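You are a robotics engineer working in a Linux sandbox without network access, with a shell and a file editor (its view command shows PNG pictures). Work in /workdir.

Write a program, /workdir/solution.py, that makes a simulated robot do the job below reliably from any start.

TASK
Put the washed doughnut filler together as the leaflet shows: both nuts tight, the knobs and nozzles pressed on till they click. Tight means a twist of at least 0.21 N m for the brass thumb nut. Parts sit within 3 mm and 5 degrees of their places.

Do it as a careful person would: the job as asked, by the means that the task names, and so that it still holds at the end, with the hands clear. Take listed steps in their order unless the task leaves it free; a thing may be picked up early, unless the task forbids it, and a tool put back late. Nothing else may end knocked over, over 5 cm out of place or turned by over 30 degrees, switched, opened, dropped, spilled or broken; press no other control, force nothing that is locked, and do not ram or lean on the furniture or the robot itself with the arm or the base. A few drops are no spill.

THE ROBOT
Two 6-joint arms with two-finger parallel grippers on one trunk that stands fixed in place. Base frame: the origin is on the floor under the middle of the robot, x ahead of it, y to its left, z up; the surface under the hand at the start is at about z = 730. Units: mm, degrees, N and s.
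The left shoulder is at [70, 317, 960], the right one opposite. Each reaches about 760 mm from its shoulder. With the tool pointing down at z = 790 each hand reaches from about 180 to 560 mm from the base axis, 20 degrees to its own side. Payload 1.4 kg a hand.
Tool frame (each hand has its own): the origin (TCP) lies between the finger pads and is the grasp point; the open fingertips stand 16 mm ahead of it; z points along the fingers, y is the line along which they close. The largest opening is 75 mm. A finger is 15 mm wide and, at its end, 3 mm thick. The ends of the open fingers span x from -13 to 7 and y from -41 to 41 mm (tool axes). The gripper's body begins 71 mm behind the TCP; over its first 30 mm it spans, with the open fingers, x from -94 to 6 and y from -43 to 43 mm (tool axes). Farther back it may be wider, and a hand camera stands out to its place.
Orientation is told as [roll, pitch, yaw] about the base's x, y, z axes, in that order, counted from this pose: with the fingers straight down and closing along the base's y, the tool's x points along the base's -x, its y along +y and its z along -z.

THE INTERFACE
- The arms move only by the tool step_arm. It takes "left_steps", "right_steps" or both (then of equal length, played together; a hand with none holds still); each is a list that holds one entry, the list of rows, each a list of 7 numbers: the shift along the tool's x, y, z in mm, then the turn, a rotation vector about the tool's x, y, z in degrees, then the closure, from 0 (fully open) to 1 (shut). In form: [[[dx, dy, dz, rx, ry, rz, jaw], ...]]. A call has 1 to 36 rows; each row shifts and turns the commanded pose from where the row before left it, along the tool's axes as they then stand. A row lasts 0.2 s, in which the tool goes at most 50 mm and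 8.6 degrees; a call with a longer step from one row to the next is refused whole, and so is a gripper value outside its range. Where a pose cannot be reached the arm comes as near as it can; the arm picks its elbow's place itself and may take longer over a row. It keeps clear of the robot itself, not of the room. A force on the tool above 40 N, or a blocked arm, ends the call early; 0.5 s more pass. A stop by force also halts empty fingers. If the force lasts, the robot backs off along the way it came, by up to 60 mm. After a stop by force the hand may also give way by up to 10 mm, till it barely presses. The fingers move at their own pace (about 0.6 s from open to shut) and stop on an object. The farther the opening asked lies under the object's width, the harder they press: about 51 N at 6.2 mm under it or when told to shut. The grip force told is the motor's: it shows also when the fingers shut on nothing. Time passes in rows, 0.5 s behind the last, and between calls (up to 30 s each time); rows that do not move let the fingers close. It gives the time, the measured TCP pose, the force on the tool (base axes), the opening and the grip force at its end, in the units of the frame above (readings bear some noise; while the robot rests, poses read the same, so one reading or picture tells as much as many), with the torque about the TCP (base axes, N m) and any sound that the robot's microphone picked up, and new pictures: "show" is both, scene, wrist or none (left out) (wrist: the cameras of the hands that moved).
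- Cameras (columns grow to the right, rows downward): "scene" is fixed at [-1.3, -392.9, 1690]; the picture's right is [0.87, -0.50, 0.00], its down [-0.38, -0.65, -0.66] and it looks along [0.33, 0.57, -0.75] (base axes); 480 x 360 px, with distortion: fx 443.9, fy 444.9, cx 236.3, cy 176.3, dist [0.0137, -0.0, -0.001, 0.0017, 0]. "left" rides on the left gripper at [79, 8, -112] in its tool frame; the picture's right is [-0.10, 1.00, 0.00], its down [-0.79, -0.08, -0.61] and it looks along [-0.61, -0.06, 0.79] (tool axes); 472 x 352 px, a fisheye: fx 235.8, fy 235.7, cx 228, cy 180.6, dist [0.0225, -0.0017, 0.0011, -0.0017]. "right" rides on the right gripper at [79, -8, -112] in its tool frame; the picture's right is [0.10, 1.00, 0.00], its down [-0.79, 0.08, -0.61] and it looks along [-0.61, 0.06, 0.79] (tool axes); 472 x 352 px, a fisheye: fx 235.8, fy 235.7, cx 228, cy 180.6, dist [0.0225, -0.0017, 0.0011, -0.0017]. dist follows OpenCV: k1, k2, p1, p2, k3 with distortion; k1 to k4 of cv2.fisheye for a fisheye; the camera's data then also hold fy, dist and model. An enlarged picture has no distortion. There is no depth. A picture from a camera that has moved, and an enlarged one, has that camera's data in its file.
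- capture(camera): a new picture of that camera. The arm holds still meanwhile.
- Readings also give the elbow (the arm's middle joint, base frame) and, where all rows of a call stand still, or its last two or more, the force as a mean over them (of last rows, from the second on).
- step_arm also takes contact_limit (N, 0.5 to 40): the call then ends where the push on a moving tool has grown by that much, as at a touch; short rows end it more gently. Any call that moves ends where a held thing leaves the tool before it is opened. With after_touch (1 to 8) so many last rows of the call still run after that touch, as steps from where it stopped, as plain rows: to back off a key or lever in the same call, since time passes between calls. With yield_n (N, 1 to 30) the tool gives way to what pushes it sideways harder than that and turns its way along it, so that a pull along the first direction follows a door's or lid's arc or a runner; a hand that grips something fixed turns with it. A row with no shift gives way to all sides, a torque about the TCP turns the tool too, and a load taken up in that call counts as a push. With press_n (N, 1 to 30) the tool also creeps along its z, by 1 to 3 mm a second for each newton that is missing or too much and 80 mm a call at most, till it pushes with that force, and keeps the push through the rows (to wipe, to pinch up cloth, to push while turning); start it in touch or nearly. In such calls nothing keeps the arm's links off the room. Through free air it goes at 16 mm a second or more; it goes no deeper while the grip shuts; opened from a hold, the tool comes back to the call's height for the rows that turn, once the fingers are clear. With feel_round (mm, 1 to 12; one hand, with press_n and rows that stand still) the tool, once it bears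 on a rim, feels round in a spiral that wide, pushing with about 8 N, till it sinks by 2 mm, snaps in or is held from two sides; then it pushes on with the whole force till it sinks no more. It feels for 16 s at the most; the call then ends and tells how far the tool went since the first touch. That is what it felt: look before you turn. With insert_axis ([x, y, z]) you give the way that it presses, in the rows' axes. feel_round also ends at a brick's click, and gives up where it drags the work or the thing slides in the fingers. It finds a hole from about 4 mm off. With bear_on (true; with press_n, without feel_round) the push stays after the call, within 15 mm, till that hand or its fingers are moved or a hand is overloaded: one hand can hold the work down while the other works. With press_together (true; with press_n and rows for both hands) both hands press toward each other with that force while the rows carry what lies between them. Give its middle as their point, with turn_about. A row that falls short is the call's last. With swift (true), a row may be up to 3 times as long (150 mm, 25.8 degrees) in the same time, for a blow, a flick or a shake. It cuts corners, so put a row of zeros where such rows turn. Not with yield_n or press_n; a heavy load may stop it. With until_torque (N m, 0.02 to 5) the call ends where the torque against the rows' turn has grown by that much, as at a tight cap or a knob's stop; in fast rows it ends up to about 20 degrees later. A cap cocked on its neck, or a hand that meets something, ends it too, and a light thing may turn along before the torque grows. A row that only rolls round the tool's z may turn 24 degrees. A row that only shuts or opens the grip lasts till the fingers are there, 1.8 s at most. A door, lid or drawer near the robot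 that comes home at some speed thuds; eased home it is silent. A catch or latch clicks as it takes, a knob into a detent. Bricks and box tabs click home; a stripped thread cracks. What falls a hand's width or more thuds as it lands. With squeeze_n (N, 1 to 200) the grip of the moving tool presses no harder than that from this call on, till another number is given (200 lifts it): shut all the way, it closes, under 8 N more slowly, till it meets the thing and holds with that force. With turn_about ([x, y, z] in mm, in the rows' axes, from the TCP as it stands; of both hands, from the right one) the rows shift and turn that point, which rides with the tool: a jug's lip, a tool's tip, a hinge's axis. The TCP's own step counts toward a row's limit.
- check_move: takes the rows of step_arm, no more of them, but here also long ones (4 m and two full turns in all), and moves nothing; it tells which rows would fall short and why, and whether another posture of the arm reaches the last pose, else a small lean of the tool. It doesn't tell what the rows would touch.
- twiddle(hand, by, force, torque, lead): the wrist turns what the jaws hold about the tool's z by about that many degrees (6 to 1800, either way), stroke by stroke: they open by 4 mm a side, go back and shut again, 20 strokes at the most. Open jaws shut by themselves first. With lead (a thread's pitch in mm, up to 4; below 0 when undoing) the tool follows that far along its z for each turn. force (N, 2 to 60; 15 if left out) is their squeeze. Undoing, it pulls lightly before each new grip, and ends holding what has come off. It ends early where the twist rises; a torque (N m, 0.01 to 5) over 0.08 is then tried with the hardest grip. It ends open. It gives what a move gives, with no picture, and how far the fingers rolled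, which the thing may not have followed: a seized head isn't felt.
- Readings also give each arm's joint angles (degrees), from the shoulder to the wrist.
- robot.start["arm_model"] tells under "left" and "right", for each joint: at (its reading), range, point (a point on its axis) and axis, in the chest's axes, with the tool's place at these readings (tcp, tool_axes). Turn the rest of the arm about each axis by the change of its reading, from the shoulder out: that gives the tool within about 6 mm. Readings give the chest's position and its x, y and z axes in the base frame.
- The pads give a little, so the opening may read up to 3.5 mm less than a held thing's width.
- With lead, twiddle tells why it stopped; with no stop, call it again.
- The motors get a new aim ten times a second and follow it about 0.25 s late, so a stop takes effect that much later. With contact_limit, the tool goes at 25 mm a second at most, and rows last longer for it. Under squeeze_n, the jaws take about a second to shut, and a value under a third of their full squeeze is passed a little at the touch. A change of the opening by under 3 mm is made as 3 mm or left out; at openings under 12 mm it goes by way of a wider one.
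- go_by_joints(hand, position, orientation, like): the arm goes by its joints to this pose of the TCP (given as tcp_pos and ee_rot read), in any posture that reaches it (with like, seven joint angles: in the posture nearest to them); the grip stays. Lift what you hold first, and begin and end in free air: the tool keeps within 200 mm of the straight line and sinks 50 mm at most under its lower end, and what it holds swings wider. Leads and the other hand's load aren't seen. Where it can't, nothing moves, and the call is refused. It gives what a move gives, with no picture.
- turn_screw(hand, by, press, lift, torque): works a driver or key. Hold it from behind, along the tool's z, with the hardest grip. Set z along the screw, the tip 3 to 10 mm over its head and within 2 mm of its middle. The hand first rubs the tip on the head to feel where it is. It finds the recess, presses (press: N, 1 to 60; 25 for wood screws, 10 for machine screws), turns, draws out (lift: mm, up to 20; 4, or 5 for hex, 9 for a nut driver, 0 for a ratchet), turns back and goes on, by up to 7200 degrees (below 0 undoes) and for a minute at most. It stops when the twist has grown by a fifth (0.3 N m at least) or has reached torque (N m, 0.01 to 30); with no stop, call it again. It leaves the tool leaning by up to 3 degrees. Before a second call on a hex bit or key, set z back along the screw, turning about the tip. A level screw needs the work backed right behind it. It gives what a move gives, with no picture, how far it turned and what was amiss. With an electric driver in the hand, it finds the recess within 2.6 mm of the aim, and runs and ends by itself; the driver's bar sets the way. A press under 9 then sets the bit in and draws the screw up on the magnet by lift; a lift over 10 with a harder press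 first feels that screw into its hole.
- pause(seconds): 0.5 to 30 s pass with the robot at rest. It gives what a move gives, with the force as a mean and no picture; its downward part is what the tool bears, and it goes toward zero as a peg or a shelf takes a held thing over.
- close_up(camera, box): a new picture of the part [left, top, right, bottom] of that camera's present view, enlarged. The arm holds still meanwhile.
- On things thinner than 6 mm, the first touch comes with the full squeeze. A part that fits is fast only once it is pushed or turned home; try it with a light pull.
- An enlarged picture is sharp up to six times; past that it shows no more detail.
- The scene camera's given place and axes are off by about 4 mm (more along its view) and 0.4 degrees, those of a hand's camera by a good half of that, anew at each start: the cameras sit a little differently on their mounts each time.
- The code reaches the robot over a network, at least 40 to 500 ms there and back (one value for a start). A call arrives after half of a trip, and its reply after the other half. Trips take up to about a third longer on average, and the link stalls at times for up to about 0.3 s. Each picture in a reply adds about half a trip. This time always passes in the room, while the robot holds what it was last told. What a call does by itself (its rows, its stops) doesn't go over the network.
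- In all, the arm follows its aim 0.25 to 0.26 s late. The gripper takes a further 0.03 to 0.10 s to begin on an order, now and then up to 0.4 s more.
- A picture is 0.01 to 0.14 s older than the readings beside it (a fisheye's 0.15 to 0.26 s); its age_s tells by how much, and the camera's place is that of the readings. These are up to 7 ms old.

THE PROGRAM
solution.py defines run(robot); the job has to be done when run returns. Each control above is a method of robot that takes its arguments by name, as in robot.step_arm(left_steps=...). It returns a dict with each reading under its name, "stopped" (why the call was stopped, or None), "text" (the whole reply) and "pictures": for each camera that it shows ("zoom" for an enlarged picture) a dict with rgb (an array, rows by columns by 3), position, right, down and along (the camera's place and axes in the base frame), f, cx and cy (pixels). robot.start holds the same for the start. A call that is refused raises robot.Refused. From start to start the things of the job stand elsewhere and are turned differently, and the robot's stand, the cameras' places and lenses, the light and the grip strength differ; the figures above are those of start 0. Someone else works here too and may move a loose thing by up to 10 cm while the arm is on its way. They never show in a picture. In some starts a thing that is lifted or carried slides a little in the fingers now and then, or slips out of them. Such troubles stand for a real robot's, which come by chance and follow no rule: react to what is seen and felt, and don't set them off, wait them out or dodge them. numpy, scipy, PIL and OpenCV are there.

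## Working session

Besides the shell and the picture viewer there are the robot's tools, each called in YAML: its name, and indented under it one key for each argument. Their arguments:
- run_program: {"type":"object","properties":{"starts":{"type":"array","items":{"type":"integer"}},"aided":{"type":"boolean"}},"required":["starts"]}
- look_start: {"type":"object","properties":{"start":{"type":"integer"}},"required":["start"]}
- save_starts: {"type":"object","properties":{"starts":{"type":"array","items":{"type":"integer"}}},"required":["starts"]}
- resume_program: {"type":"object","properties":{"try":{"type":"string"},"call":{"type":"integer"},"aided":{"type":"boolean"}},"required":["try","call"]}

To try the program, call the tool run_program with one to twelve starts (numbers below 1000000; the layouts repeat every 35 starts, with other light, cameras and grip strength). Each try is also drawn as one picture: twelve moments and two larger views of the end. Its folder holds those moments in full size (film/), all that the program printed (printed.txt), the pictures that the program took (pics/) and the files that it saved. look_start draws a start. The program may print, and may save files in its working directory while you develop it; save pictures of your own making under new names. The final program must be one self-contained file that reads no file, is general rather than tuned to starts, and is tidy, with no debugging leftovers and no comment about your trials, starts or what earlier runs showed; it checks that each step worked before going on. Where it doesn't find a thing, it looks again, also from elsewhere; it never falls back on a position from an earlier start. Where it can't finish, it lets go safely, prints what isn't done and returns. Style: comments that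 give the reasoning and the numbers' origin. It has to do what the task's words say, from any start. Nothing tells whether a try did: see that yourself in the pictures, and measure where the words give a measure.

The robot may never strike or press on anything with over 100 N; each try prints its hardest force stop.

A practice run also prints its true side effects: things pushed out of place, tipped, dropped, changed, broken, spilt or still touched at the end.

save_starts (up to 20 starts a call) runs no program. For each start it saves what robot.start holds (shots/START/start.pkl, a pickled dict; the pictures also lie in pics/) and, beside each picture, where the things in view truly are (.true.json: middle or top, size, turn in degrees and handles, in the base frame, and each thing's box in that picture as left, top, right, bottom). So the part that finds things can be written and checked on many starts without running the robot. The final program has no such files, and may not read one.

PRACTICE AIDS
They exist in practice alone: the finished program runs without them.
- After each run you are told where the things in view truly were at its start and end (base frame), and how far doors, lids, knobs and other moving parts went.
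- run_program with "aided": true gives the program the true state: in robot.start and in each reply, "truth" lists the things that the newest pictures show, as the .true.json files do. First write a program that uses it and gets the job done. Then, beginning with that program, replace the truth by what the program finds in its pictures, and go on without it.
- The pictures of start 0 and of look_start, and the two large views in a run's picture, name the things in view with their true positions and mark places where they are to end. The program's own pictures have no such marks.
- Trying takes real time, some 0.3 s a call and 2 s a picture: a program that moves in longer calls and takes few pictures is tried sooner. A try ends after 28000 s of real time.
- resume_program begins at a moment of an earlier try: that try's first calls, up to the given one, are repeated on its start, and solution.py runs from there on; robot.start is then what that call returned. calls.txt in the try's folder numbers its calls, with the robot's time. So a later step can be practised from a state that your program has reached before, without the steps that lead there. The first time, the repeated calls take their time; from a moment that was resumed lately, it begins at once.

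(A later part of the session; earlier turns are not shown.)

```bash
cd /workdir; wc -l src/*.py; cat src/k_job.py
```

```text
    91 src/a_math.py
   149 src/b_shape.py
   179 src/c_parts.py
   134 src/d_view.py
   173 src/e_scene.py
   309 src/f_arm.py
   218 src/g_search.py
    61 src/h_grasp.py
   241 src/i_bench.py
   209 src/j_hands.py
   340 src/k_job.py
  2104 total
# ---------------------------------------------------------------------------------------------
# The job
# ---------------------------------------------------------------------------------------------
PITCH = 1.25          # of the studs' M8 thread
NUT_START = 150.8     # a nut's middle where its thread meets the stud's
NUT_TIGHT = 143.0     # and where it stands on the plate


def leaflet_seats():
    """The leaflet's steps, in its order. Heights are those of the parts' middles."""
    def row(kind, ys, z, *numbers):
        return [Seat(kind, shift((0, y, z)), *numbers) for y in ys]
    # The fingers do not fit into a valve seat, so a ball is let go at its mouth. A nozzle holds
    # on by itself 5 mm before its click, which is as near as the hand may come to the plate.
    return (row(BALL, ROW, 56, 34, 0, 26) + row(BARREL, ROW, 97, 8, 5) + row(PLATE, [0], 129, 29, 6)
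            + row(NUT, STUDS, NUT_START, 8, 3) + row(PISTON, ROW, 130.3, 64, 10) + row(BAR, [0], 172.2, 24, 6)
            + row(KNOB, ROW, 191, 11.5, 2)
            + [Seat(NOZZLE, shift((-71.5, y, 50.6)) @ turn(Y, -90), 16.5, 6, 5) for y in ROW])


class Job(Hands):
    def __init__(self, robot):
        super().__init__(robot)
        self.seats = leaflet_seats()
        self.nuts = [seat for seat in self.seats if seat.kind is NUT]

    def park(self, arm):
        """Hold an empty hand high up and to its own side."""
        side = np.sign(arm.shoulder[1])
        arm.travel(arm.chain(joints_of(tool_at(arm, 25 * side, 260, 1000, 0), arm.shoulder))[-1])

    def prepare(self):
        self.left.relax()
        self.right.relax()
        self.park(self.right)
        self.find_fixtures()
        for _ in range(2):
            if any(self.lost(kind) for kind in KINDS):
                self.find_parts(KINDS)

    # ----- Choosing what to take, and how
    def loose(self, kind):
        placed = [seat.part for seat in self.seats]
        return [part for part in self.parts if part.kind is kind and part in self.scene.things and part not in placed]

    def resting_places(self, part, shunned=None):
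        """The empty holders, and the clearest spots of the bench with each way the part can lie."""
        kind, to_body = part.kind, inverse(self.body.pose)
        solids = self.scene.solids([part]) + STAND.solids
        raised = [solid for solid in solids if place_of(solid[0])[2] > BENCH]
        rests = []    # pose, depth and cost
        if kind in (NOZZLE, PISTON) and not shunned:
            rests = [(pose, 14 * (kind is PISTON), 0) for pose in self.holders(kind)]
        places = apply(self.body.pose, lattice(range(-130, 260, 15), range(-420, 440, 15), [0]))
        if shunned:
            places = places[norm(places - place_of(shunned.pose)) > 190]
        room = gap(raised, places + 10 * Z, 150) - np.abs(norm((places - self.left.shoulder)[:, :2]) - 340) / 3
        for i in peaks(room + 30, places, 4, 100):
            for rest in kind.rests[:3 if kind in (BARREL, NUT, KNOB, NOZZLE) else 1]:
                lies = kind.is_round and abs(rest[2, 2]) < 0.5    # and so it may roll
                for yaw in range(0, 360, 30) if lies else [0] if kind.is_round else range(0, 180, 30):
                    pose = shift(places[i] + kind.height(rest) * Z) @ turn(Z, yaw) @ rest
                    if gap(raised, apply(pose, kind.shape.hull)).min() > 12:
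                        rests.append((pose, 0, 1 + 2 * lies))
        return [Seat(kind, shift(place_of(local)), depth, 3 * (depth > 0), 0, shift(-place_of(local)) @ local, cost)
                for local, depth, cost in ((to_body @ pose, depth, cost) for pose, depth, cost in rests)]

    def taking(self, arm, part, pose=None, without=(), limit=np.inf):
        """What it costs to take a part with each of its grasps that costs under a limit, and the tool poses."""
        grasps = grasps_of(part.kind)
        extra, solids = np.array([grasp.cost for grasp in grasps]), self.scene.solids([part, *without])
        costs, tools = efforts(arm, part.kind, grasps, part.pose if pose is None else pose, part.kind.lift, solids, extra < limit)
        return costs + extra, tools

    def plan(self, parts, seat, whim, shunned=None):
        """The cheapest first move of one of these parts to the seat: (arm, part, grasp, tool, where to).

        Without a seat, the part is to be put down away from the shunned one. A whim adds chance
        to the costs, so that a step that went wrong is tried another way.
        """
        grasps, plans = grasps_of(parts[0].kind), [(np.inf,)]
        extra = np.array([grasp.cost for grasp in grasps])
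        seating = self.seat_efforts(self.left, parts[0], seat, grasps)[0] if seat else 0
        # The usual ways are tried first: (arm, by way of a resting place, dearest grasp, good enough).
        for arm, staged, limit, enough in ((self.left, False, 3, 8), (self.left, True, 3, 14), (self.left, False, 99, 14),
                                           (self.left, True, 99, 20), (self.right, True, 99, np.inf)):
            for part in parts if seat or staged else []:
                taking, tools = self.taking(arm, part, limit=limit)
                taking += whim * (self.chance.random(len(grasps)) + self.chance.random())
                if seat and self.is_in(part, seat):    # it only needs pressing home
                    taking -= 20
                    seating = self.seat_efforts(self.left, part, seat, grasps)[0]
                for place in self.resting_places(part, shunned) if staged and np.isfinite(taking).any() else [seat]:
                    first, then = taking + seating, 0
                    if place is not seat:
                        first = taking + self.seat_efforts(arm, part, place, grasps, np.isfinite(taking))[0]
                        wanted = np.isfinite(seating) & (extra < 3) & (first.min() + 2 + place.cost < min(plans)[0])
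                        then = 2 + place.cost + (extra + self.seat_efforts(self.left, part, place, grasps, wanted)[0] + seating).min()
                    best = first.argmin()
                    plans.append((first[best] + then, len(plans), arm, part, grasps[best], tools[best], place))
            cost, *plan = min(plans)
            if cost < enough + 2 * whim:
                note("plan", plan[1].side, staged, cost, plan[2], plan[3].pose, self.above(plan[5], 0))
                return plan[1:]

    def find_again(self, parts, holes=()):
        """Look afresh for parts that have gone astray: near where they were last, then all over the bench."""
        for part, middle in [(part, place_of(part.pose)) for part in parts if part.parent]:
            if part not in self.scene.things:
                self.views = []
                self.find_parts([part.kind], middle, 140, holes)
        if any(part not in self.scene.things for part in parts):
            self.find_parts({part.kind for part in parts}, holes=holes)

    def take(self, arm, part, grasp, tool, seat=None):
        """Grip a part and lift it, unless it is in its seat already."""
        is_in = seat and self.is_in(part, seat)
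        if arm is self.right:
            self.park(self.left)
        self.pick(arm, part, grasp, tool, SUNK if is_in else part.lie)
        if not is_in:
            arm.glide(shift(part.kind.lift) @ arm.hand.pose)

    def transfer(self, parts, seat, whim, shunned=None):
        """Bring one of these parts to a seat, or else aside, whatever has to be done first. Gives the part."""
        for _ in range(8):
            plan = self.plan(parts, seat, whim, shunned)
            if not plan:
                self.make_room(parts, whim, shunned)
                continue
            arm, part, grasp, tool, place = plan
            self.take(arm, part, grasp, tool, seat)
            self.put(arm, place)
            if place is not seat:
                self.confirm(arm, part, LEVEL)
            if arm is self.right:
                self.park(arm)
            if place is seat or not seat:
                return part
        raise Mishap(f"no {parts[0].kind.name} comes to lie as needed")

    # ----- Parts that the hand cannot get at
    def make_room(self, parts, whim, shunned):
        """Put aside one loose part that is in the way of these. If none is, push one of them into the open."""
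        options = []
        for part in parts:
            others = [other for kind in KINDS for other in self.loose(kind) if other not in (part, shunned)]
            others = sorted((other for other in others if norm(place_of(other.pose) - place_of(part.pose)) < 260),
                            key=lambda other: -norm(place_of(other.pose) - place_of(part.pose)))
            least = self.taking(self.left, part, without=others)[0].min()
            for other in others if np.isfinite(least) else []:   # leave as many as may stay
                rest = [one for one in others if one is not other]
                if self.taking(self.left, part, without=rest)[0].min() < least + 3:
                    others = rest
            if others and np.isfinite(least):
                options.append((len(others), len(options), others[-1], part))
        note("room", [(option[0], option[2]) for option in options])
        if options:
            self.transfer([min(options)[2]], None, whim, min(options)[3])
        else:
            self.sweep(parts[self.chance.integers(len(parts))])

    def plan_push(self, part, poker, grasps):
        """The shortest push that brings a part into the open: its way, each grasp's cost, and the tool poses."""
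        solids, middle = self.scene.solids([part, poker]), place_of(part.pose)
        raised = [solid for solid in solids if place_of(solid[0])[2] > BENCH]
        hull, plans = apply(part.pose, part.shape.hull), []
        for far in 30, 55, 80, 105, 130:
            for way in circle(24):
                track = np.linspace(0, far, far // 8)[:, None, None] * way
                # The piston stands 5 mm behind the part, with its foot 4 mm over the part's.
                start = middle - (((middle - hull) @ way).max() + 5 + poker.kind.size[0] / 2) * way
                start = shift(start + (4 + poker.kind.size[2] / 2 - part.kind.height(part.pose)) * Z)
                if ((gap(raised, hull + track) > gap(raised, hull, 3) - 1).all()
                        and gap(raised, apply(start, poker.shape.hull) + track[:6]).min() > 3):
                    costs, tools = efforts(self.left, poker.kind, grasps, start, 40 * way, solids)
                    if np.isfinite(costs.min()):
                        then = self.taking(self.left, part, shift(far * way) @ part.pose, [poker], 3)[0].min()
                        plans.append((then + costs.min() + far / 25, len(plans), way, costs, tools))
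            if plans and min(plans)[0] < 6 + far / 15:
                break
        if not plans or not np.isfinite(min(plans)[0]):
            raise Mishap(f"the {part.kind.name} lies where it cannot be got at")
        note("push", min(plans)[0], far, min(plans)[2])
        return min(plans)[2:]

    def sweep(self, part):
        """Push a part out of a nook, behind the hopper above all, with a piston as a longer finger."""
        arm, grasps = self.left, grasps_of(PISTON)
        options = [(*self.taking(arm, poker), poker) for poker in self.loose(PISTON) if poker is not part]
        if not options:
            raise Mishap(f"the {part.kind.name} lies where it cannot be got at")
        costs, tools, poker = min(options, key=lambda option: option[0].min())
        costs += self.plan_push(part, poker, grasps)[1]
        if not np.isfinite(costs.min()):
            raise Mishap("no piston can be taken")
        self.take(arm, poker, grasps[costs.argmin()], tools[costs.argmin()])
        for _ in range(6):
            way, _, (tool,) = self.plan_push(part, poker, [poker.grasp])
            arm.travel(shift(25 * Z) @ tool)
            self.look(arm)
            arm.settle(tool, 1.5)
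            # Round on round, the part would slip aside on a longer push. Going slowly lets no ball run on.
            arm.glide(shift(35 * way) @ tool, 2)
            arm.glide(shift(28 * way + 25 * Z) @ tool)
            self.scene.set_down(part, shift(30 * way) @ part.pose, LEVEL)
            self.scene.lose(part)
            self.find_again([part])
            if part not in self.scene.things or self.taking(arm, part, limit=3)[0].min() < 8:
                break
        self.clear_hand(arm)

    # ----- One step of the leaflet
    def fill(self, seat, whim):
        """One part of one step of the leaflet."""
        astray = [part for part in self.parts if part not in self.scene.things and (part.parent or part.kind is seat.kind)]
        self.find_again(astray, [self.above(seat, 0)] if seat.force else [])
        if not self.loose(seat.kind):
            raise Mishap(f"no {seat.kind.name} is to be seen")
        half_on = [part for part in self.loose(seat.kind) if part.kind is NOZZLE and self.is_in(part, seat)]
        part = half_on[0] if half_on else self.transfer(self.loose(seat.kind), seat, whim)
        if part.kind is NOZZLE and seat.needs_click:
            self.confirm(self.left, part, SUNK)
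            note("half on", self.offset(part, seat), self.skew(part, seat))
            if not self.is_in(part, seat):
                raise Mishap("the nozzle is not on its spigot")
            self.prod(self.left, part, seat)
            if not seat.needs_click:
                self.scene.set_down(part, self.above(seat, 0), SUNK)
        self.check(seat, part)

    def check(self, seat, part):
        """Look at a part that has just been put in its seat, and take it as done if it sits well."""
        arm, scene = self.left, self.scene
        if part.kind is BALL:   # it shows only as a red spot at the bottom of its seat
            self.look(arm)
            top = place_of(part.pose) + 8 * Z + 3 * circle(8)
            redness = self.picture(arm, top).tint(top, RED).mean()
            note("ball", redness)
            if redness < 0.3:
                scene.lose(part)
                raise Mishap("the ball is not in its seat")
        else:
            if part.kind is BARREL:
                self.tell_ends(part, SUNK)
            else:
                self.confirm(arm, part, SUNK)
            note("placed", self.offset(part, seat), self.skew(part, seat))
            *off, height = self.offset(part, seat)
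            if norm(off) > 3 or height > 2.8 or self.skew(part, seat) > 5:
                raise Mishap(f"the {part.kind.name} does not sit right")
            if seat.needs_click:
                raise Mishap(f"the {part.kind.name} has not clicked")
        scene.set_down(part, self.above(seat, 0), (0.4, 0.4, 0.4, 0.3, 0.3, 0.3))
        seat.part = part

    def clear_hand(self, arm, seat=None):
        """Put down what the hand holds, drawing it out first if it is partly in the seat."""
        part = arm.load
        if part and seat and norm(self.offset(part, seat)[:2]) < 15:
            arm.glide(self.aim(arm, self.above(seat, max(seat.depth + 16, self.offset(part, seat)[2]))))
        if part:
            part.grasp = Grasp(inverse(part.local), part.grasp.width, part.grasp.opening)
            places = self.resting_places(part)
            costs = [place.cost + self.seat_efforts(arm, part, place, [part.grasp])[0][0] for place in places]
            self.put(arm, places[np.argmin(costs)])

    # ----- The nuts
    def over_nut(self, seat, rolls, heights):
        """Tool poses in line with a nut's stud, rolled clockwise. The pads then span the nut's rim."""
        mouth = self.mouth(seat)
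        facing = np.degrees(np.arctan2(*(place_of(mouth) - self.left.shoulder)[1::-1])) - turn_of(mouth)[2]
        return mouth @ shift(np.multiply.outer(np.add(heights, 12), Z)) @ turn(Z, facing - rolls) @ DOWN @ shift(2 * X)

    def half_turns(self, seat, most, twist=None):
        """Turn a nut down by half turns: lightly, or with the hardest grip till it takes a twist."""
        arm, nut, rolls = self.left, seat.part, np.linspace(-90, 90, 19)
        arm.grip(42)
        arm.travel(self.over_nut(seat, -90, self.offset(nut, seat)[2] + 25))
        self.look(arm)
        self.look(arm, apply(nut.pose, nut.shape.hull))
        try:
            for count in range(most):
                height = self.offset(nut, seat)[2]
                if count:
                    arm.follow(arm.readings_for(self.over_nut(seat, rolls[::-1], height)), 100, swift=True)
                arm.settle(self.over_nut(seat, -90, height), 1.3, 2)
                arm.grip(0, 200 if twist else 12)
                if not 23 < arm.opening < 31:
                    raise Mishap("the fingers missed the nut")
                lowest = NUT_TIGHT - NUT_START
                aims = arm.readings_for(self.over_nut(seat, rolls, np.maximum(height - (rolls + 90) / 360 * PITCH, lowest)))
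                aims += arm.sag() + arm.give(-1.5 * Z, place_of(nut.pose))    # a light push starts the thread
                if not twist:
                    arm.steer(aims, 100, swift=True, until_torque=0.25)
                elif self.twist(aims, twist):
                    return
                self.scene.set_down(nut, self.above(seat, max(height - PITCH / 2, lowest)), (0.3, 0.3, 0.1, 0.3, 0.3, 0))
                arm.grip(42)
            if twist:
                raise Mishap("the nut does not get tight")
        finally:
            self.back_off(arm, 42)

    def twist(self, aims, wanted):
        """Roll the gripped nut through these aims in small steps, till it takes the wanted twist."""
        arm, at, felt = self.left, 0.0, 0.0
        while at < len(aims) - 1:
            at = min(at + (1.2 if felt < 0.15 else 0.6), len(aims) - 1)    # 12 or 6 degrees
            arm.steer([np.array([np.interp(at, range(len(aims)), angles) for angles in aims.T])], 20)
            # The last joint's spring tells the twist, less 0.9 degrees of friction; so does its motor.
            felt = (STIFFNESS[5] * (arm.joints[5] - arm.aims[5] - 0.9) + arm.reply["left_wrist_torque"][2]) / 2
            note("twist", at, felt, arm.aims[5] - arm.joints[5], arm.reply["left_wrist_torque"][2], arm.opening)
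            if felt > wanted:
                return True

    def steps(self):
        """The steps of the job in order, as (what it is, its seat, what to call with a whim)."""
        for seat in self.seats:
            yield f"put on a {seat.kind.name}", seat, functools.partial(self.fill, seat)
            if seat is self.nuts[-1]:
                # One nut alone would lever the plate up, so both are first run down to 1 mm over it.
                for nut in self.nuts:
                    yield "run a nut down", nut, lambda whim, nut=nut: self.half_turns(nut, round(
                        (self.offset(nut.part, nut)[2] + NUT_START - NUT_TIGHT - 1) / (PITCH / 2)))
                # 0.21 N m are asked; the grip turns over the nut's corners at about 0.5.
                for nut, twist in zip(self.nuts + self.nuts[:1], (0.2, 0.36, 0.36)):
                    yield "tighten a nut", nut, lambda whim, nut=nut, twist=twist: self.half_turns(nut, 14, twist)

    def persist(self, seat, action, tries=6):
        """Do a step, and again another way as long as it goes wrong."""
        for count in range(tries):
            try:
                for arm in self.left, self.right:
                    self.clear_hand(arm, seat)
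                return action(2.0 * count)
            except Mishap as mishap:
                note("MISHAP", mishap)
                if count == tries - 1:
                    raise
```

```bash
cd /workdir; cat src/i_bench.py; cat src/j_hands.py
```

```text
# ---------------------------------------------------------------------------------------------
# Looking round the bench
# ---------------------------------------------------------------------------------------------
def tool_at(arm, azimuth, radius, height, tilt, yaw=0.0):
    """A pose told round the arm's shoulder: tilt leans the fingertips away from it."""
    place = shift(np.stack(np.broadcast_arrays(radius, 0, height), -1))
    return shift(arm.shoulder * [1, 1, 0]) @ turn(Z, azimuth) @ place @ turn(Y, -tilt) @ turn(Z, yaw) @ DOWN


class Bench:
    """What is known of the bench, and the ways of finding out more."""

    def __init__(self, robot):
        self.scene = scene = Scene()
        self.left, self.right = (Arm(robot, scene, side) for side in ("left", "right"))
        self.body = scene.anchor
        self.deep_tray, self.flat_tray, self.leaflet, self.room = (
            scene.add(None, np.eye(4), [0] * 6, shape) for shape in (DEEP_TRAY, FLAT_TRAY, LEAFLET, ROOM))
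        self.parts = [self.new_part(kind) for kind in [BALL] * 3 + [NUT] * 2 + [BARREL] * 3]
        self.trays = (self.deep_tray, DEEP_TRAY_HOLDS), (self.flat_tray, FLAT_TRAY_HOLDS)
        for tray, holds in self.trays:
            self.parts += [self.new_part(kind, tray, local) for kind, local in holds]
        self.views, self.chance = [], np.random.default_rng(0)

    def new_part(self, kind, parent=None, local=np.eye(4)):
        part = self.scene.add(parent, local, SEATED, kind.shape)
        part.kind, part.lie = kind, LEVEL
        return part

    def picture(self, arm, points=None):
        """A view from the arm's camera: the whole of it, or enlarged round these points."""
        if points is None:
            picture = arm.robot.capture(camera=arm.side)["pictures"][arm.side]
        else:
            arm.lens.pose = arm.camera.pose
            pixels = arm.lens.project(points)
            half = np.clip(np.ptp(pixels, axis=0).max() / 2 + 15, 50, 150)
            middle = np.clip((pixels.min(0) + pixels.max(0)) / 2, half + 1, [471 - half, 351 - half])
            box = [int(v) for v in (*(middle - half), *(middle + half))]
            picture = arm.robot.close_up(camera=arm.side, box=box)["pictures"]["zoom"]
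        if arm.white is None:   # the first picture, over the bench, shows how the camera sits on the hand
            view = View(picture, arm.camera, arm.blinds(True))
            self.scene.fit(arm.fingers, [view], 8, 10, self.scene.first_guess(arm.fingers, view))
            arm.white = view.white
        return View(picture, arm.camera, arm.blinds(), arm.white)

    def look(self, arm, points=None, without=()):
        """Take a picture and correct the scene by it. Gives the view."""
        scene, view = self.scene, self.picture(arm, points)
        things = [thing for thing in scene.things if thing is not self.leaflet and thing not in without]
        before = scene.save()
        guess = scene.first_guess([thing for thing in things if thing is not arm.load], view) if points is None else None
        matched, expected = sum(scene.fit(things, [view], 6, 4 if points is None else 7, guess).values())
        note("look", arm, view, things, matched, expected)
        if matched < 0.25 * expected:   # a true match finds half of the edges or more
            scene.restore(before)
            view.pose = arm.camera.pose
        return view

    def keep(self, view):
        """Keep a view for searching."""
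        self.views.append(self.scene.kept(view, self.scene.things))

    def find_fixtures(self):
        """Look down from high up, to the front and to either side, till all four are found."""
        scene, arm = self.scene, self.left
        wanted = [(self.body, (280, 540), (120, 380)), (self.deep_tray, (180, 480), (400, 640)),
                  (self.flat_tray, (240, 560), (-200, 80))]
        for azimuth, radius, tilt in ((25, 320, 0), (0, 320, 0), (-30, 320, 0), (-30, 380, 18), (-5, 380, 18),
                                      (30, 380, 18), (15, 280, 0), (-15, 280, 0), (40, 340, 8), (-40, 340, 8)):
            arm.follow([joints_of(tool_at(arm, azimuth, radius, 990, tilt), arm.shoulder)], 38)
            was_lost = self.body not in scene.things
            view = self.look(arm) if scene.things else self.picture(arm)
            for fixture, xs, ys in wanted:
                if fixture not in scene.things:
                    held = [part for part in self.parts if part.parent is fixture]
                    find_fixture(scene, [view], [fixture] + held, xs, ys)
            if self.body not in scene.things:
                continue
            if was_lost:
                scene.reset(self.room, self.body, np.eye(4), (5, 1, 0.3, 0, 0, 0.7))
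                scene.things.append(self.room)
            self.keep(view)
            if len(self.views) >= 3 and all(fixture in scene.things for fixture, _, _ in wanted):
                x, y, _ = apply(self.body.pose, 230 * X[None])[0]    # the leaflet stands behind the filler
                find_fixture(scene, self.views, [self.leaflet], (x - 60, x + 60), (y - 140, y + 140), 0.28)
            if self.leaflet in scene.things:
                self.views = [scene.kept(view, scene.things) for view in self.views]
                return
        raise Mishap("the filler, its trays or its leaflet are not to be seen")

    def vantages(self, arm):
        """Tool poses to look from, well clear of what is known and above anything that is not."""
        poses = tool_at(arm, *lattice(range(-60, 81, 14), range(230, 600, 70), (880, 930, 980),
                                      (-12, 8, 28), (-85, 0, 85)).T)
        joints = arm.readings_for(poses)
        clear = arm.gaps(np.nan_to_num(joints), 75, self.scene.solids([arm.load]), True).min(1) > 19
        # With the elbow bent more the arm nears the trunk, and stretched more it is less exact.
        return poses[clear & (arm.spare(joints) > 5) & (joints[:, 2] < 58) & (joints[:, 2] > -48)]

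    def sights(self, arm, cameras, points):
        """How well each camera pose shows each point: 1 from 250 mm, less from farther off."""
        solids = self.scene.solids([part for part in self.parts if part.kind is BALL])
        merit = np.zeros((len(cameras), len(points)))
        for row, arm.lens.pose in zip(merit, cameras):
            row[:] = arm.lens.shows(points) * (250 / norm(points - arm.lens.eye).clip(250)) ** 2
            row[row > 0] *= in_sight(solids, points[row > 0], arm.lens.eye)
        return merit

    def places(self, step, middle=None, radius=np.inf):
        """A lattice of places on the bench, as far as the arms reach."""
        places = apply(self.body.pose, lattice(np.arange(-220, 290, step), np.arange(-440, 520, step), [0]))
        return places if middle is None else places[norm((places - middle)[:, :2]) < radius]

    def scan(self, places, most):
        """Take the views that add most to what the kept ones show of these places."""
        arm, solids = self.left, self.scene.solids()
        points = np.column_stack([places[:, :2], floor_at(solids, places) + 12])
        points = points[gap(solids, points, 12) > 8]
        poses = self.vantages(arm)
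        poses = self.chance.permutation(poses)[:300]
        merits = self.sights(arm, poses @ arm.camera.local, points).clip(max=0.6)
        need = 1.2 - self.sights(arm, np.reshape([view.pose for view in self.views], (-1, 4, 4)), points).clip(max=0.6).sum(0)
        chosen = []
        while len(chosen) < most:
            gains = (merits * need.clip(0) ** 2).sum(1)
            gains[chosen] = 0
            if gains.max() < 0.5:
                break
            chosen.append(np.argmax(gains))
            need -= merits[chosen[-1]]
        note("scan", len(points), len(chosen), (need > 0.6).mean(), (need > 1.1).mean())
        joints = list(arm.readings_for(poses[chosen])) if chosen else []
        while joints:
            closest = joints.pop(np.argmin(norm((joints - arm.joints) * [2, 2, 2, 1, 1, 0.7])))
            with contextlib.suppress(Mishap):    # the other views will do
                arm.travel(arm.chain(closest)[-1])
                self.keep(self.look(arm))

    def go_to_see(self, *faces):
        """Go where the camera best shows one of these faces (points, normal). Gives which one."""
        arm = self.left
        poses = np.concatenate([[arm.hand.pose], self.vantages(arm)])
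        cameras, merits = poses @ arm.camera.local, []
        for points, normal in faces:
            sights = points.mean(0) - place_of(cameras)
            slant, off_centre = angle(-sights, normal), angle(cameras[:, :3, 2], sights)
            # From 35 degrees off its normal, a face shows and so does how far away it is.
            merits.append(self.sights(arm, cameras, points).mean(1) * np.where(slant < 65, 1, 0.1)
                          * np.exp(-((slant - 35) / 50) ** 2 - (off_centre / 60) ** 2))
        worth = np.max(merits, 0) - norm(place_of(poses) - place_of(arm.hand.pose)) / 3000
        for best in peaks(worth + 1, place_of(poses), 4, 30):
            with contextlib.suppress(Mishap):
                if best:
                    arm.travel(poses[best])
                return np.argmax(merits, 0)[best]
        raise Mishap("there is no way to a place to look from")

    def confirm(self, arm, part, doubt):
        """Look at a part from where the hand is, and fit it anew. If it is not there, it is lost."""
        scene, hull = self.scene, part.shape.hull
        views = [self.look(arm, without=[part]), self.look(arm, apply(part.pose, hull + 8 * unit(hull)), [part])]
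        scene.set_down(part, part.pose, doubt)
        if doubt is SUNK:
            shifts = lattice(*[np.arange(-2, 2.1)] * 2, np.arange(-4, 6.1)) @ part.local[:3, :3].T
        else:
            shifts = lattice(*[np.arange(-16, 16.1, 0.8)] * 2, [0])
        if refit(scene, part, doubt, views, shifts) < PLAIN:
            scene.lose(part)
            raise Mishap(f"the {part.kind.name} is not where it was")
        return views[-1]

    def tell_ends(self, barrel, doubt):
        """Confirm a barrel, and which way round it is: only its foot has the small hole."""
        ends = [barrel.pose @ flip @ shift(30 * Z) for flip in (np.eye(4), turn(X, 180))]
        seen = self.go_to_see(*[(apply(end, 8 * circle(5) + Z), end[:3, 2]) for end in ends])
        view = self.confirm(self.left, barrel, doubt)
        end = barrel.pose @ turn(X, 180 * seen) @ shift(30 * Z)
        lines = view.lines(apply(end, 5.5 * circle(30)), np.cross(Z, circle(30)) @ end[:3, :3].T)
        hole = view.edges_near(lines, np.full(30, 0.9 * view.focal[0] / norm(view.eye - place_of(end))))[1].mean()
        note("ends", seen, hole)
        if (hole > 0.3) != seen:
            barrel.local = barrel.local @ turn(X, 180)

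    def inspect(self, part, guesses):
        """Go close, and keep the guess (pose, doubt) that an enlarged view bears out, if any."""
        scene, arm, middle = self.scene, self.left, place_of(guesses[0][0])
        self.go_to_see((middle + 0.5 * part.kind.size.min() * np.array([X, -X, Y, -Y, Z]), Z))
        wide = self.look(arm)
        close = self.picture(arm, middle + 0.6 * part.kind.size.max() * np.vstack([np.eye(3), -np.eye(3)]))
        views = [scene.kept(view, scene.things) for view in (wide, close)]
        results = []
        for pose, doubt in guesses:
            settle(scene, part, pose, doubt, self.views[-12:] + views[:1])
            score = settle(scene, part, part.pose, doubt, views[1:], 6)
            results.append((score * (0.85 if doubt in (ASKEW, LEANING) else 1), part.pose, doubt))
        score, pose, doubt = max(results, key=lambda result: result[0])
        note("inspect", part, [r[0] for r in results], pose, views[1])
        self.views.append(views[0])
        if score > PLAIN:
            scene.set_down(part, pose, doubt)
            scene.things.append(part)
            part.lie = doubt
            if part.kind is BARREL:
                self.tell_ends(part, doubt)

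    def holders(self, kind):
        """The poses of the trays' empty holders for such a part."""
        poses = [tray.pose @ local for tray, holds in self.trays for held, local in holds if held is kind]
        return [pose for pose in poses if gap(self.scene.solids(), place_of(pose)) > 0]

    def search(self, parts, places, holes):
        """Search the kept views for these parts, all of one kind, and inspect what turns up."""
        scene = self.scene
        found = [item for pose in holes for item in find_near(scene, parts[0], self.views, pose, self.chance)]
        found += find_part(scene, parts[0], self.views, places, 20)
        found.sort(key=lambda item: -item[0])
        for _ in range(len(parts) + 3):
            if not parts or not found or found[0][0] < 0.08:
                break
            near = [norm(place_of(pose) - place_of(found[0][1])) < 0.8 * parts[0].kind.size.min() for _, pose, _ in found]
            with contextlib.suppress(Mishap):
                self.inspect(parts[0], [item[1:] for item, is_near in zip(found, near) if is_near][:4])
            if parts[0] in scene.things:
                self.views = [scene.kept(view, parts[:1]) for view in self.views]
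                parts.pop(0)
            found = [item for item, is_near in zip(found, near) if not is_near]

    def lost(self, kind):
        return [part for part in self.parts if part.kind is kind and part not in self.scene.things]

    def find_parts(self, kinds, middle=None, radius=np.inf, holes=()):
        """Look for the parts of these kinds whose place is not known, also in the given holes."""
        self.scan(self.places(25, middle, radius), 12)
        for view in self.views:
            view.pose = view.camera.pose
        for kind in kinds:
            if self.lost(kind):
                self.search(self.lost(kind), self.places(4, middle, radius), [*holes, *self.holders(kind)])


# ---------------------------------------------------------------------------------------------
# Taking parts and putting them in their places
# ---------------------------------------------------------------------------------------------
IN_HAND = (2, 0.3, 2, 0.5, 3, 0.5)   # between the pads a part may slide and pitch, but little else


class Seat:
    """A place for a part, in the body's frame, with z as the way out.

    The part goes in by `depth`, is slid on with up to `force`, and is let go `short` of its place.
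    A resting place is a seat without any of these, where the part may lie any way up.
    """

    def __init__(self, kind, local, depth=0.0, force=0.0, short=0.0, attitude=np.eye(4), cost=0):
        self.kind, self.local, self.attitude, self.cost = kind, local, attitude, cost
        self.depth, self.force, self.short = depth, force, short
        self.part, self.needs_click = None, kind in (KNOB, NOZZLE)


class Hands(Bench):
    def mouth(self, seat):
        return self.body.pose @ seat.local

    def above(self, seat, height, off=(0, 0)):
        """The pose of a part at a height over its seat."""
        return self.mouth(seat) @ shift((*off, height)) @ seat.attitude

    def offset(self, part, seat):
        """Where a part is, counted from its seat."""
        return place_of(inverse(self.mouth(seat)) @ part.pose)

    def skew(self, part, seat):
        goal = self.above(seat, 0)
        return norm(turn_of(inverse(self.spun_like(part, goal)) @ part.pose))

    def is_in(self, part, seat):
        """Whether a part has gone into its seat, if not all the way."""
        *off, height = self.offset(part, seat)
        return seat.force and norm(off) < 4 and height < seat.depth - 3 and self.skew(part, seat) < 8

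    @staticmethod
    def spun_like(part, goal):
        """Of all poses that look like the goal, the one that the part comes to by the least turn."""
        pose = part.pose
        if part.kind is BALL:
            wanted = pose.copy()
        elif part.kind.is_round:
            wanted = swing(pose[:3, 2], goal[:3, 2]) @ pose
        else:
            wanted = min(goal @ part.kind.spins, key=lambda spun: norm(turn_of(inverse(spun) @ pose)))
        wanted[:3, 3] = place_of(goal)
        return wanted

    def aim(self, arm, goal):
        """The tool pose that brings the held part to a pose."""
        return self.spun_like(arm.load, goal) @ inverse(arm.load.local)

    def seat_efforts(self, arm, part, seat, grasps, wanted=True):
        way_out = (seat.depth - seat.short + 12) * self.mouth(seat)[:3, 2]
        return efforts(arm, part.kind, grasps, self.above(seat, seat.short), way_out, self.scene.solids([part]), wanted)

    def pick(self, arm, part, grasp, tool, doubt):
        """Go to a part, see just where it is, and grip it."""
        arm.grip(grasp.opening)
        arm.travel(tool @ shift(-BACK_OFF * Z))
        self.confirm(arm, part, doubt)
        spins = part.pose @ part.kind.spins @ grasp.pose
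        planned, tool = tool, spins[np.argmin(norm(turn_of(inverse(spins) @ tool)))]
        room = arm.gaps(arm.readings_for(tool), grasp.opening, self.scene.solids([part])).min()
        note("pick", part, tool, twist_between(planned, tool, place_of(tool)), room)
        if room < -1:
            raise Mishap(f"the {part.kind.name} lies otherwise than it seemed")
        arm.settle(tool @ shift(-25 * Z), 3)
        try:
            arm.settle(tool, 1.3)
            arm.grip(0)
            note("gripped", arm.opening, grasp.width)
            if not -min(5, 0.6 * grasp.width) < arm.opening - grasp.width < 2.5:
                raise Mishap(f"the fingers missed the {part.kind.name}")
        except Mishap:
            self.back_off(arm, max(grasp.opening, arm.opening + 8))
            raise
        arm.load, part.grasp, part.gripped = part, grasp, arm.opening
        # The pads centre and square the part between them; along them it stays where it was.
        off = place_of(inverse(arm.hand.pose) @ part.pose) - place_of(inverse(grasp.pose))
        self.scene.reset(part, arm.hand, shift(off * [1, 0, 1]) @ inverse(grasp.pose), IN_HAND)

    def back_off(self, arm, opening):
        """End any push, open the fingers, and draw them back."""
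        arm.steer([arm.joints + arm.sag()], 10, 0)
        arm.grip(opening)
        arm.glide(arm.hand.pose @ shift(-BACK_OFF * Z))

    def look_close(self, arm, seat, slide=4):
        """An enlarged look at the held part and its seat. The part may have slid and pitched that far."""
        part = arm.load
        poses = np.array([part.pose, self.above(seat, seat.depth / 2)])
        view = self.look(arm, apply(poses, part.shape.hull).reshape(-1, 3), [part])
        steps = np.arange(-slide, slide + 0.1, 0.8)
        return refit(self.scene, part, IN_HAND, [view], lattice(steps, [0], steps), np.outer(range(-slide, slide + 1, 4), Y))

    def bring(self, arm, seat):
        """Carry the held part to just before its seat, and see how it lies in the fingers."""
        part = arm.load
        costs, tools = self.seat_efforts(arm, part, seat, [part.grasp])
        if not np.isfinite(costs[0]):
            raise Mishap(f"the {part.kind.name} cannot be brought there as it is held")
        arm.travel(shift((seat.depth - seat.short + 16) * self.mouth(seat)[:3, 2]) @ tools[0])
        self.look(arm, without=[part])
        self.look_close(arm, seat, 12)
        arm.glide(self.aim(arm, self.above(seat, seat.depth + 7)), 8)
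        self.look_close(arm, seat)
        goal = self.aim(arm, self.above(seat, seat.short))
        room = arm.gaps(arm.readings_for(goal), arm.opening, self.scene.solids([part])).min()
        note("inhand", twist_between(inverse(part.grasp.pose), part.local, place_of(part.local)), room)
        if room < -3:
            raise Mishap(f"the {part.kind.name} has slid too far in the fingers")

    def lean(self, arm, tool, force, point, pace):
        """Send the tool to a pose, and have it push on from there with a force at a point."""
        goal, onward = arm.readings_for(np.array([tool, shift(4 * unit(force)) @ tool]))
        arm.steer([goal + arm.sag() + (3 * (onward - goal)).clip(-FRICTION, FRICTION) + arm.give(force, point)], pace)

    def push(self, arm, seat, height, force, pace=4, off=(0, 0)):
        """Push the held part toward a height over its seat. Gives the height that it gets to."""
        inward = -self.mouth(seat)[:3, 2]
        tip = place_of(arm.load.pose) + seat.kind.size[2] / 2 * inward
        self.lean(arm, self.aim(arm, self.above(seat, height, off)), force * inward, tip, pace)
        return self.offset(arm.load, seat)[2]

    def enter(self, arm, seat):
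        """Tap the held part lightly on its seat's mouth, at and round the aim, till it goes in."""
        for count, off in enumerate([0 * X] * 2 + [*(1.3 * circle(4)), 0 * X, *(2.4 * circle(6))]):
            if count in (2, 6):
                self.look_close(arm, seat)
            arm.settle(self.aim(arm, self.above(seat, seat.depth + 2.5, off[:2])), 0.8, 3)
            hover = self.offset(arm.load, seat)
            height = self.push(arm, seat, seat.depth - 4, 1.5, off=off[:2])
            note("tap", off, hover, self.offset(arm.load, seat), arm.reply["left_contact_force"])
            if height < seat.depth - 3.5:
                return
            arm.glide(self.aim(arm, self.above(seat, seat.depth + 6)))
        raise Mishap(f"the {seat.kind.name} does not go in")

    def slide(self, arm, seat):
        """Push the held part on, harder whenever it stops, up to the seat's force."""
        force, height = 2, self.offset(arm.load, seat)[2]
        while True:
            before, height = height, self.push(arm, seat, max(height - 10, min(height, seat.short) - 1), force, 6)
            note("slide", force, self.offset(arm.load, seat), self.skew(arm.load, seat), arm.reply["left_contact_force"])
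            if before - height < 3 or height < -3:
                if force >= seat.force:
                    break
                force = min(force + 4, seat.force)
        if height > seat.short + 9:
            raise Mishap(f"the {seat.kind.name} sticks on its way in")

    def click(self, arm, seat, point):
        """Thrust at a part that the hand bears on, till it clicks. That takes some 15 N."""
        clicks = arm.clicks
        for force in 13, 17, 21:
            if arm.clicks == clicks:
                arm.thrust(-force * self.mouth(seat)[:3, 2], point)
                note("thrust", force, arm.clicks - clicks, arm.hand.pose)
        seat.needs_click = arm.clicks == clicks

    def prod(self, arm, part, seat):
        """Click a nozzle home with the flat back of a finger, where a grip has no room to do it."""
        inward, pose = -self.mouth(seat)[:3, 2], self.above(seat, self.offset(part, seat)[2])
        costs, tools = efforts(arm, part.kind, PRODS, pose, -12 * inward, self.scene.solids([part]))
        if not np.isfinite(costs.min()):
            raise Mishap("there is no room to push the nozzle")
        tool, tip = tools[costs.argmin()], place_of(pose) - part.kind.size[2] / 2 * inward
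        note("prod", costs, tool)
        arm.grip(0, 20)
        arm.travel(shift(-12 * inward) @ tool @ shift(-25 * Z))
        self.look(arm)
        arm.settle(shift(-6 * inward) @ tool, 2)
        try:
            self.lean(arm, tool, 3 * inward, tip, 6)
            touch = twist_between(tool, arm.hand.pose, tip)[:3]
            note("touch", touch)
            if touch @ inward > 9:
                raise Mishap("the finger missed the nozzle")
            self.click(arm, seat, tip)
        finally:
            arm.glide(shift(-12 * inward) @ tool)
            arm.glide(shift(-12 * inward) @ tool @ shift(-25 * Z))

    def put(self, arm, seat):
        """Put the held part in a seat and let go of it."""
        part = arm.load
        if not self.is_in(part, seat):
            self.bring(arm, seat)
            if seat.force:
                self.enter(arm, seat)
        if seat.force:
            self.slide(arm, seat)
            if part.kind is KNOB and seat.needs_click:
                self.click(arm, seat, place_of(part.pose))
        else:
            arm.settle(self.aim(arm, self.above(seat, seat.short or 2.5)), 1.5)
            if not seat.short:   # till the bench takes its weight
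                self.push(arm, seat, -0.5, part.kind.weight + 0.3)
        self.scene.set_down(part, self.above(seat, seat.short * (part.kind is not BALL)), SUNK)
        arm.load, part.lie = None, LEVEL
        self.back_off(arm, part.grasp.opening)
```

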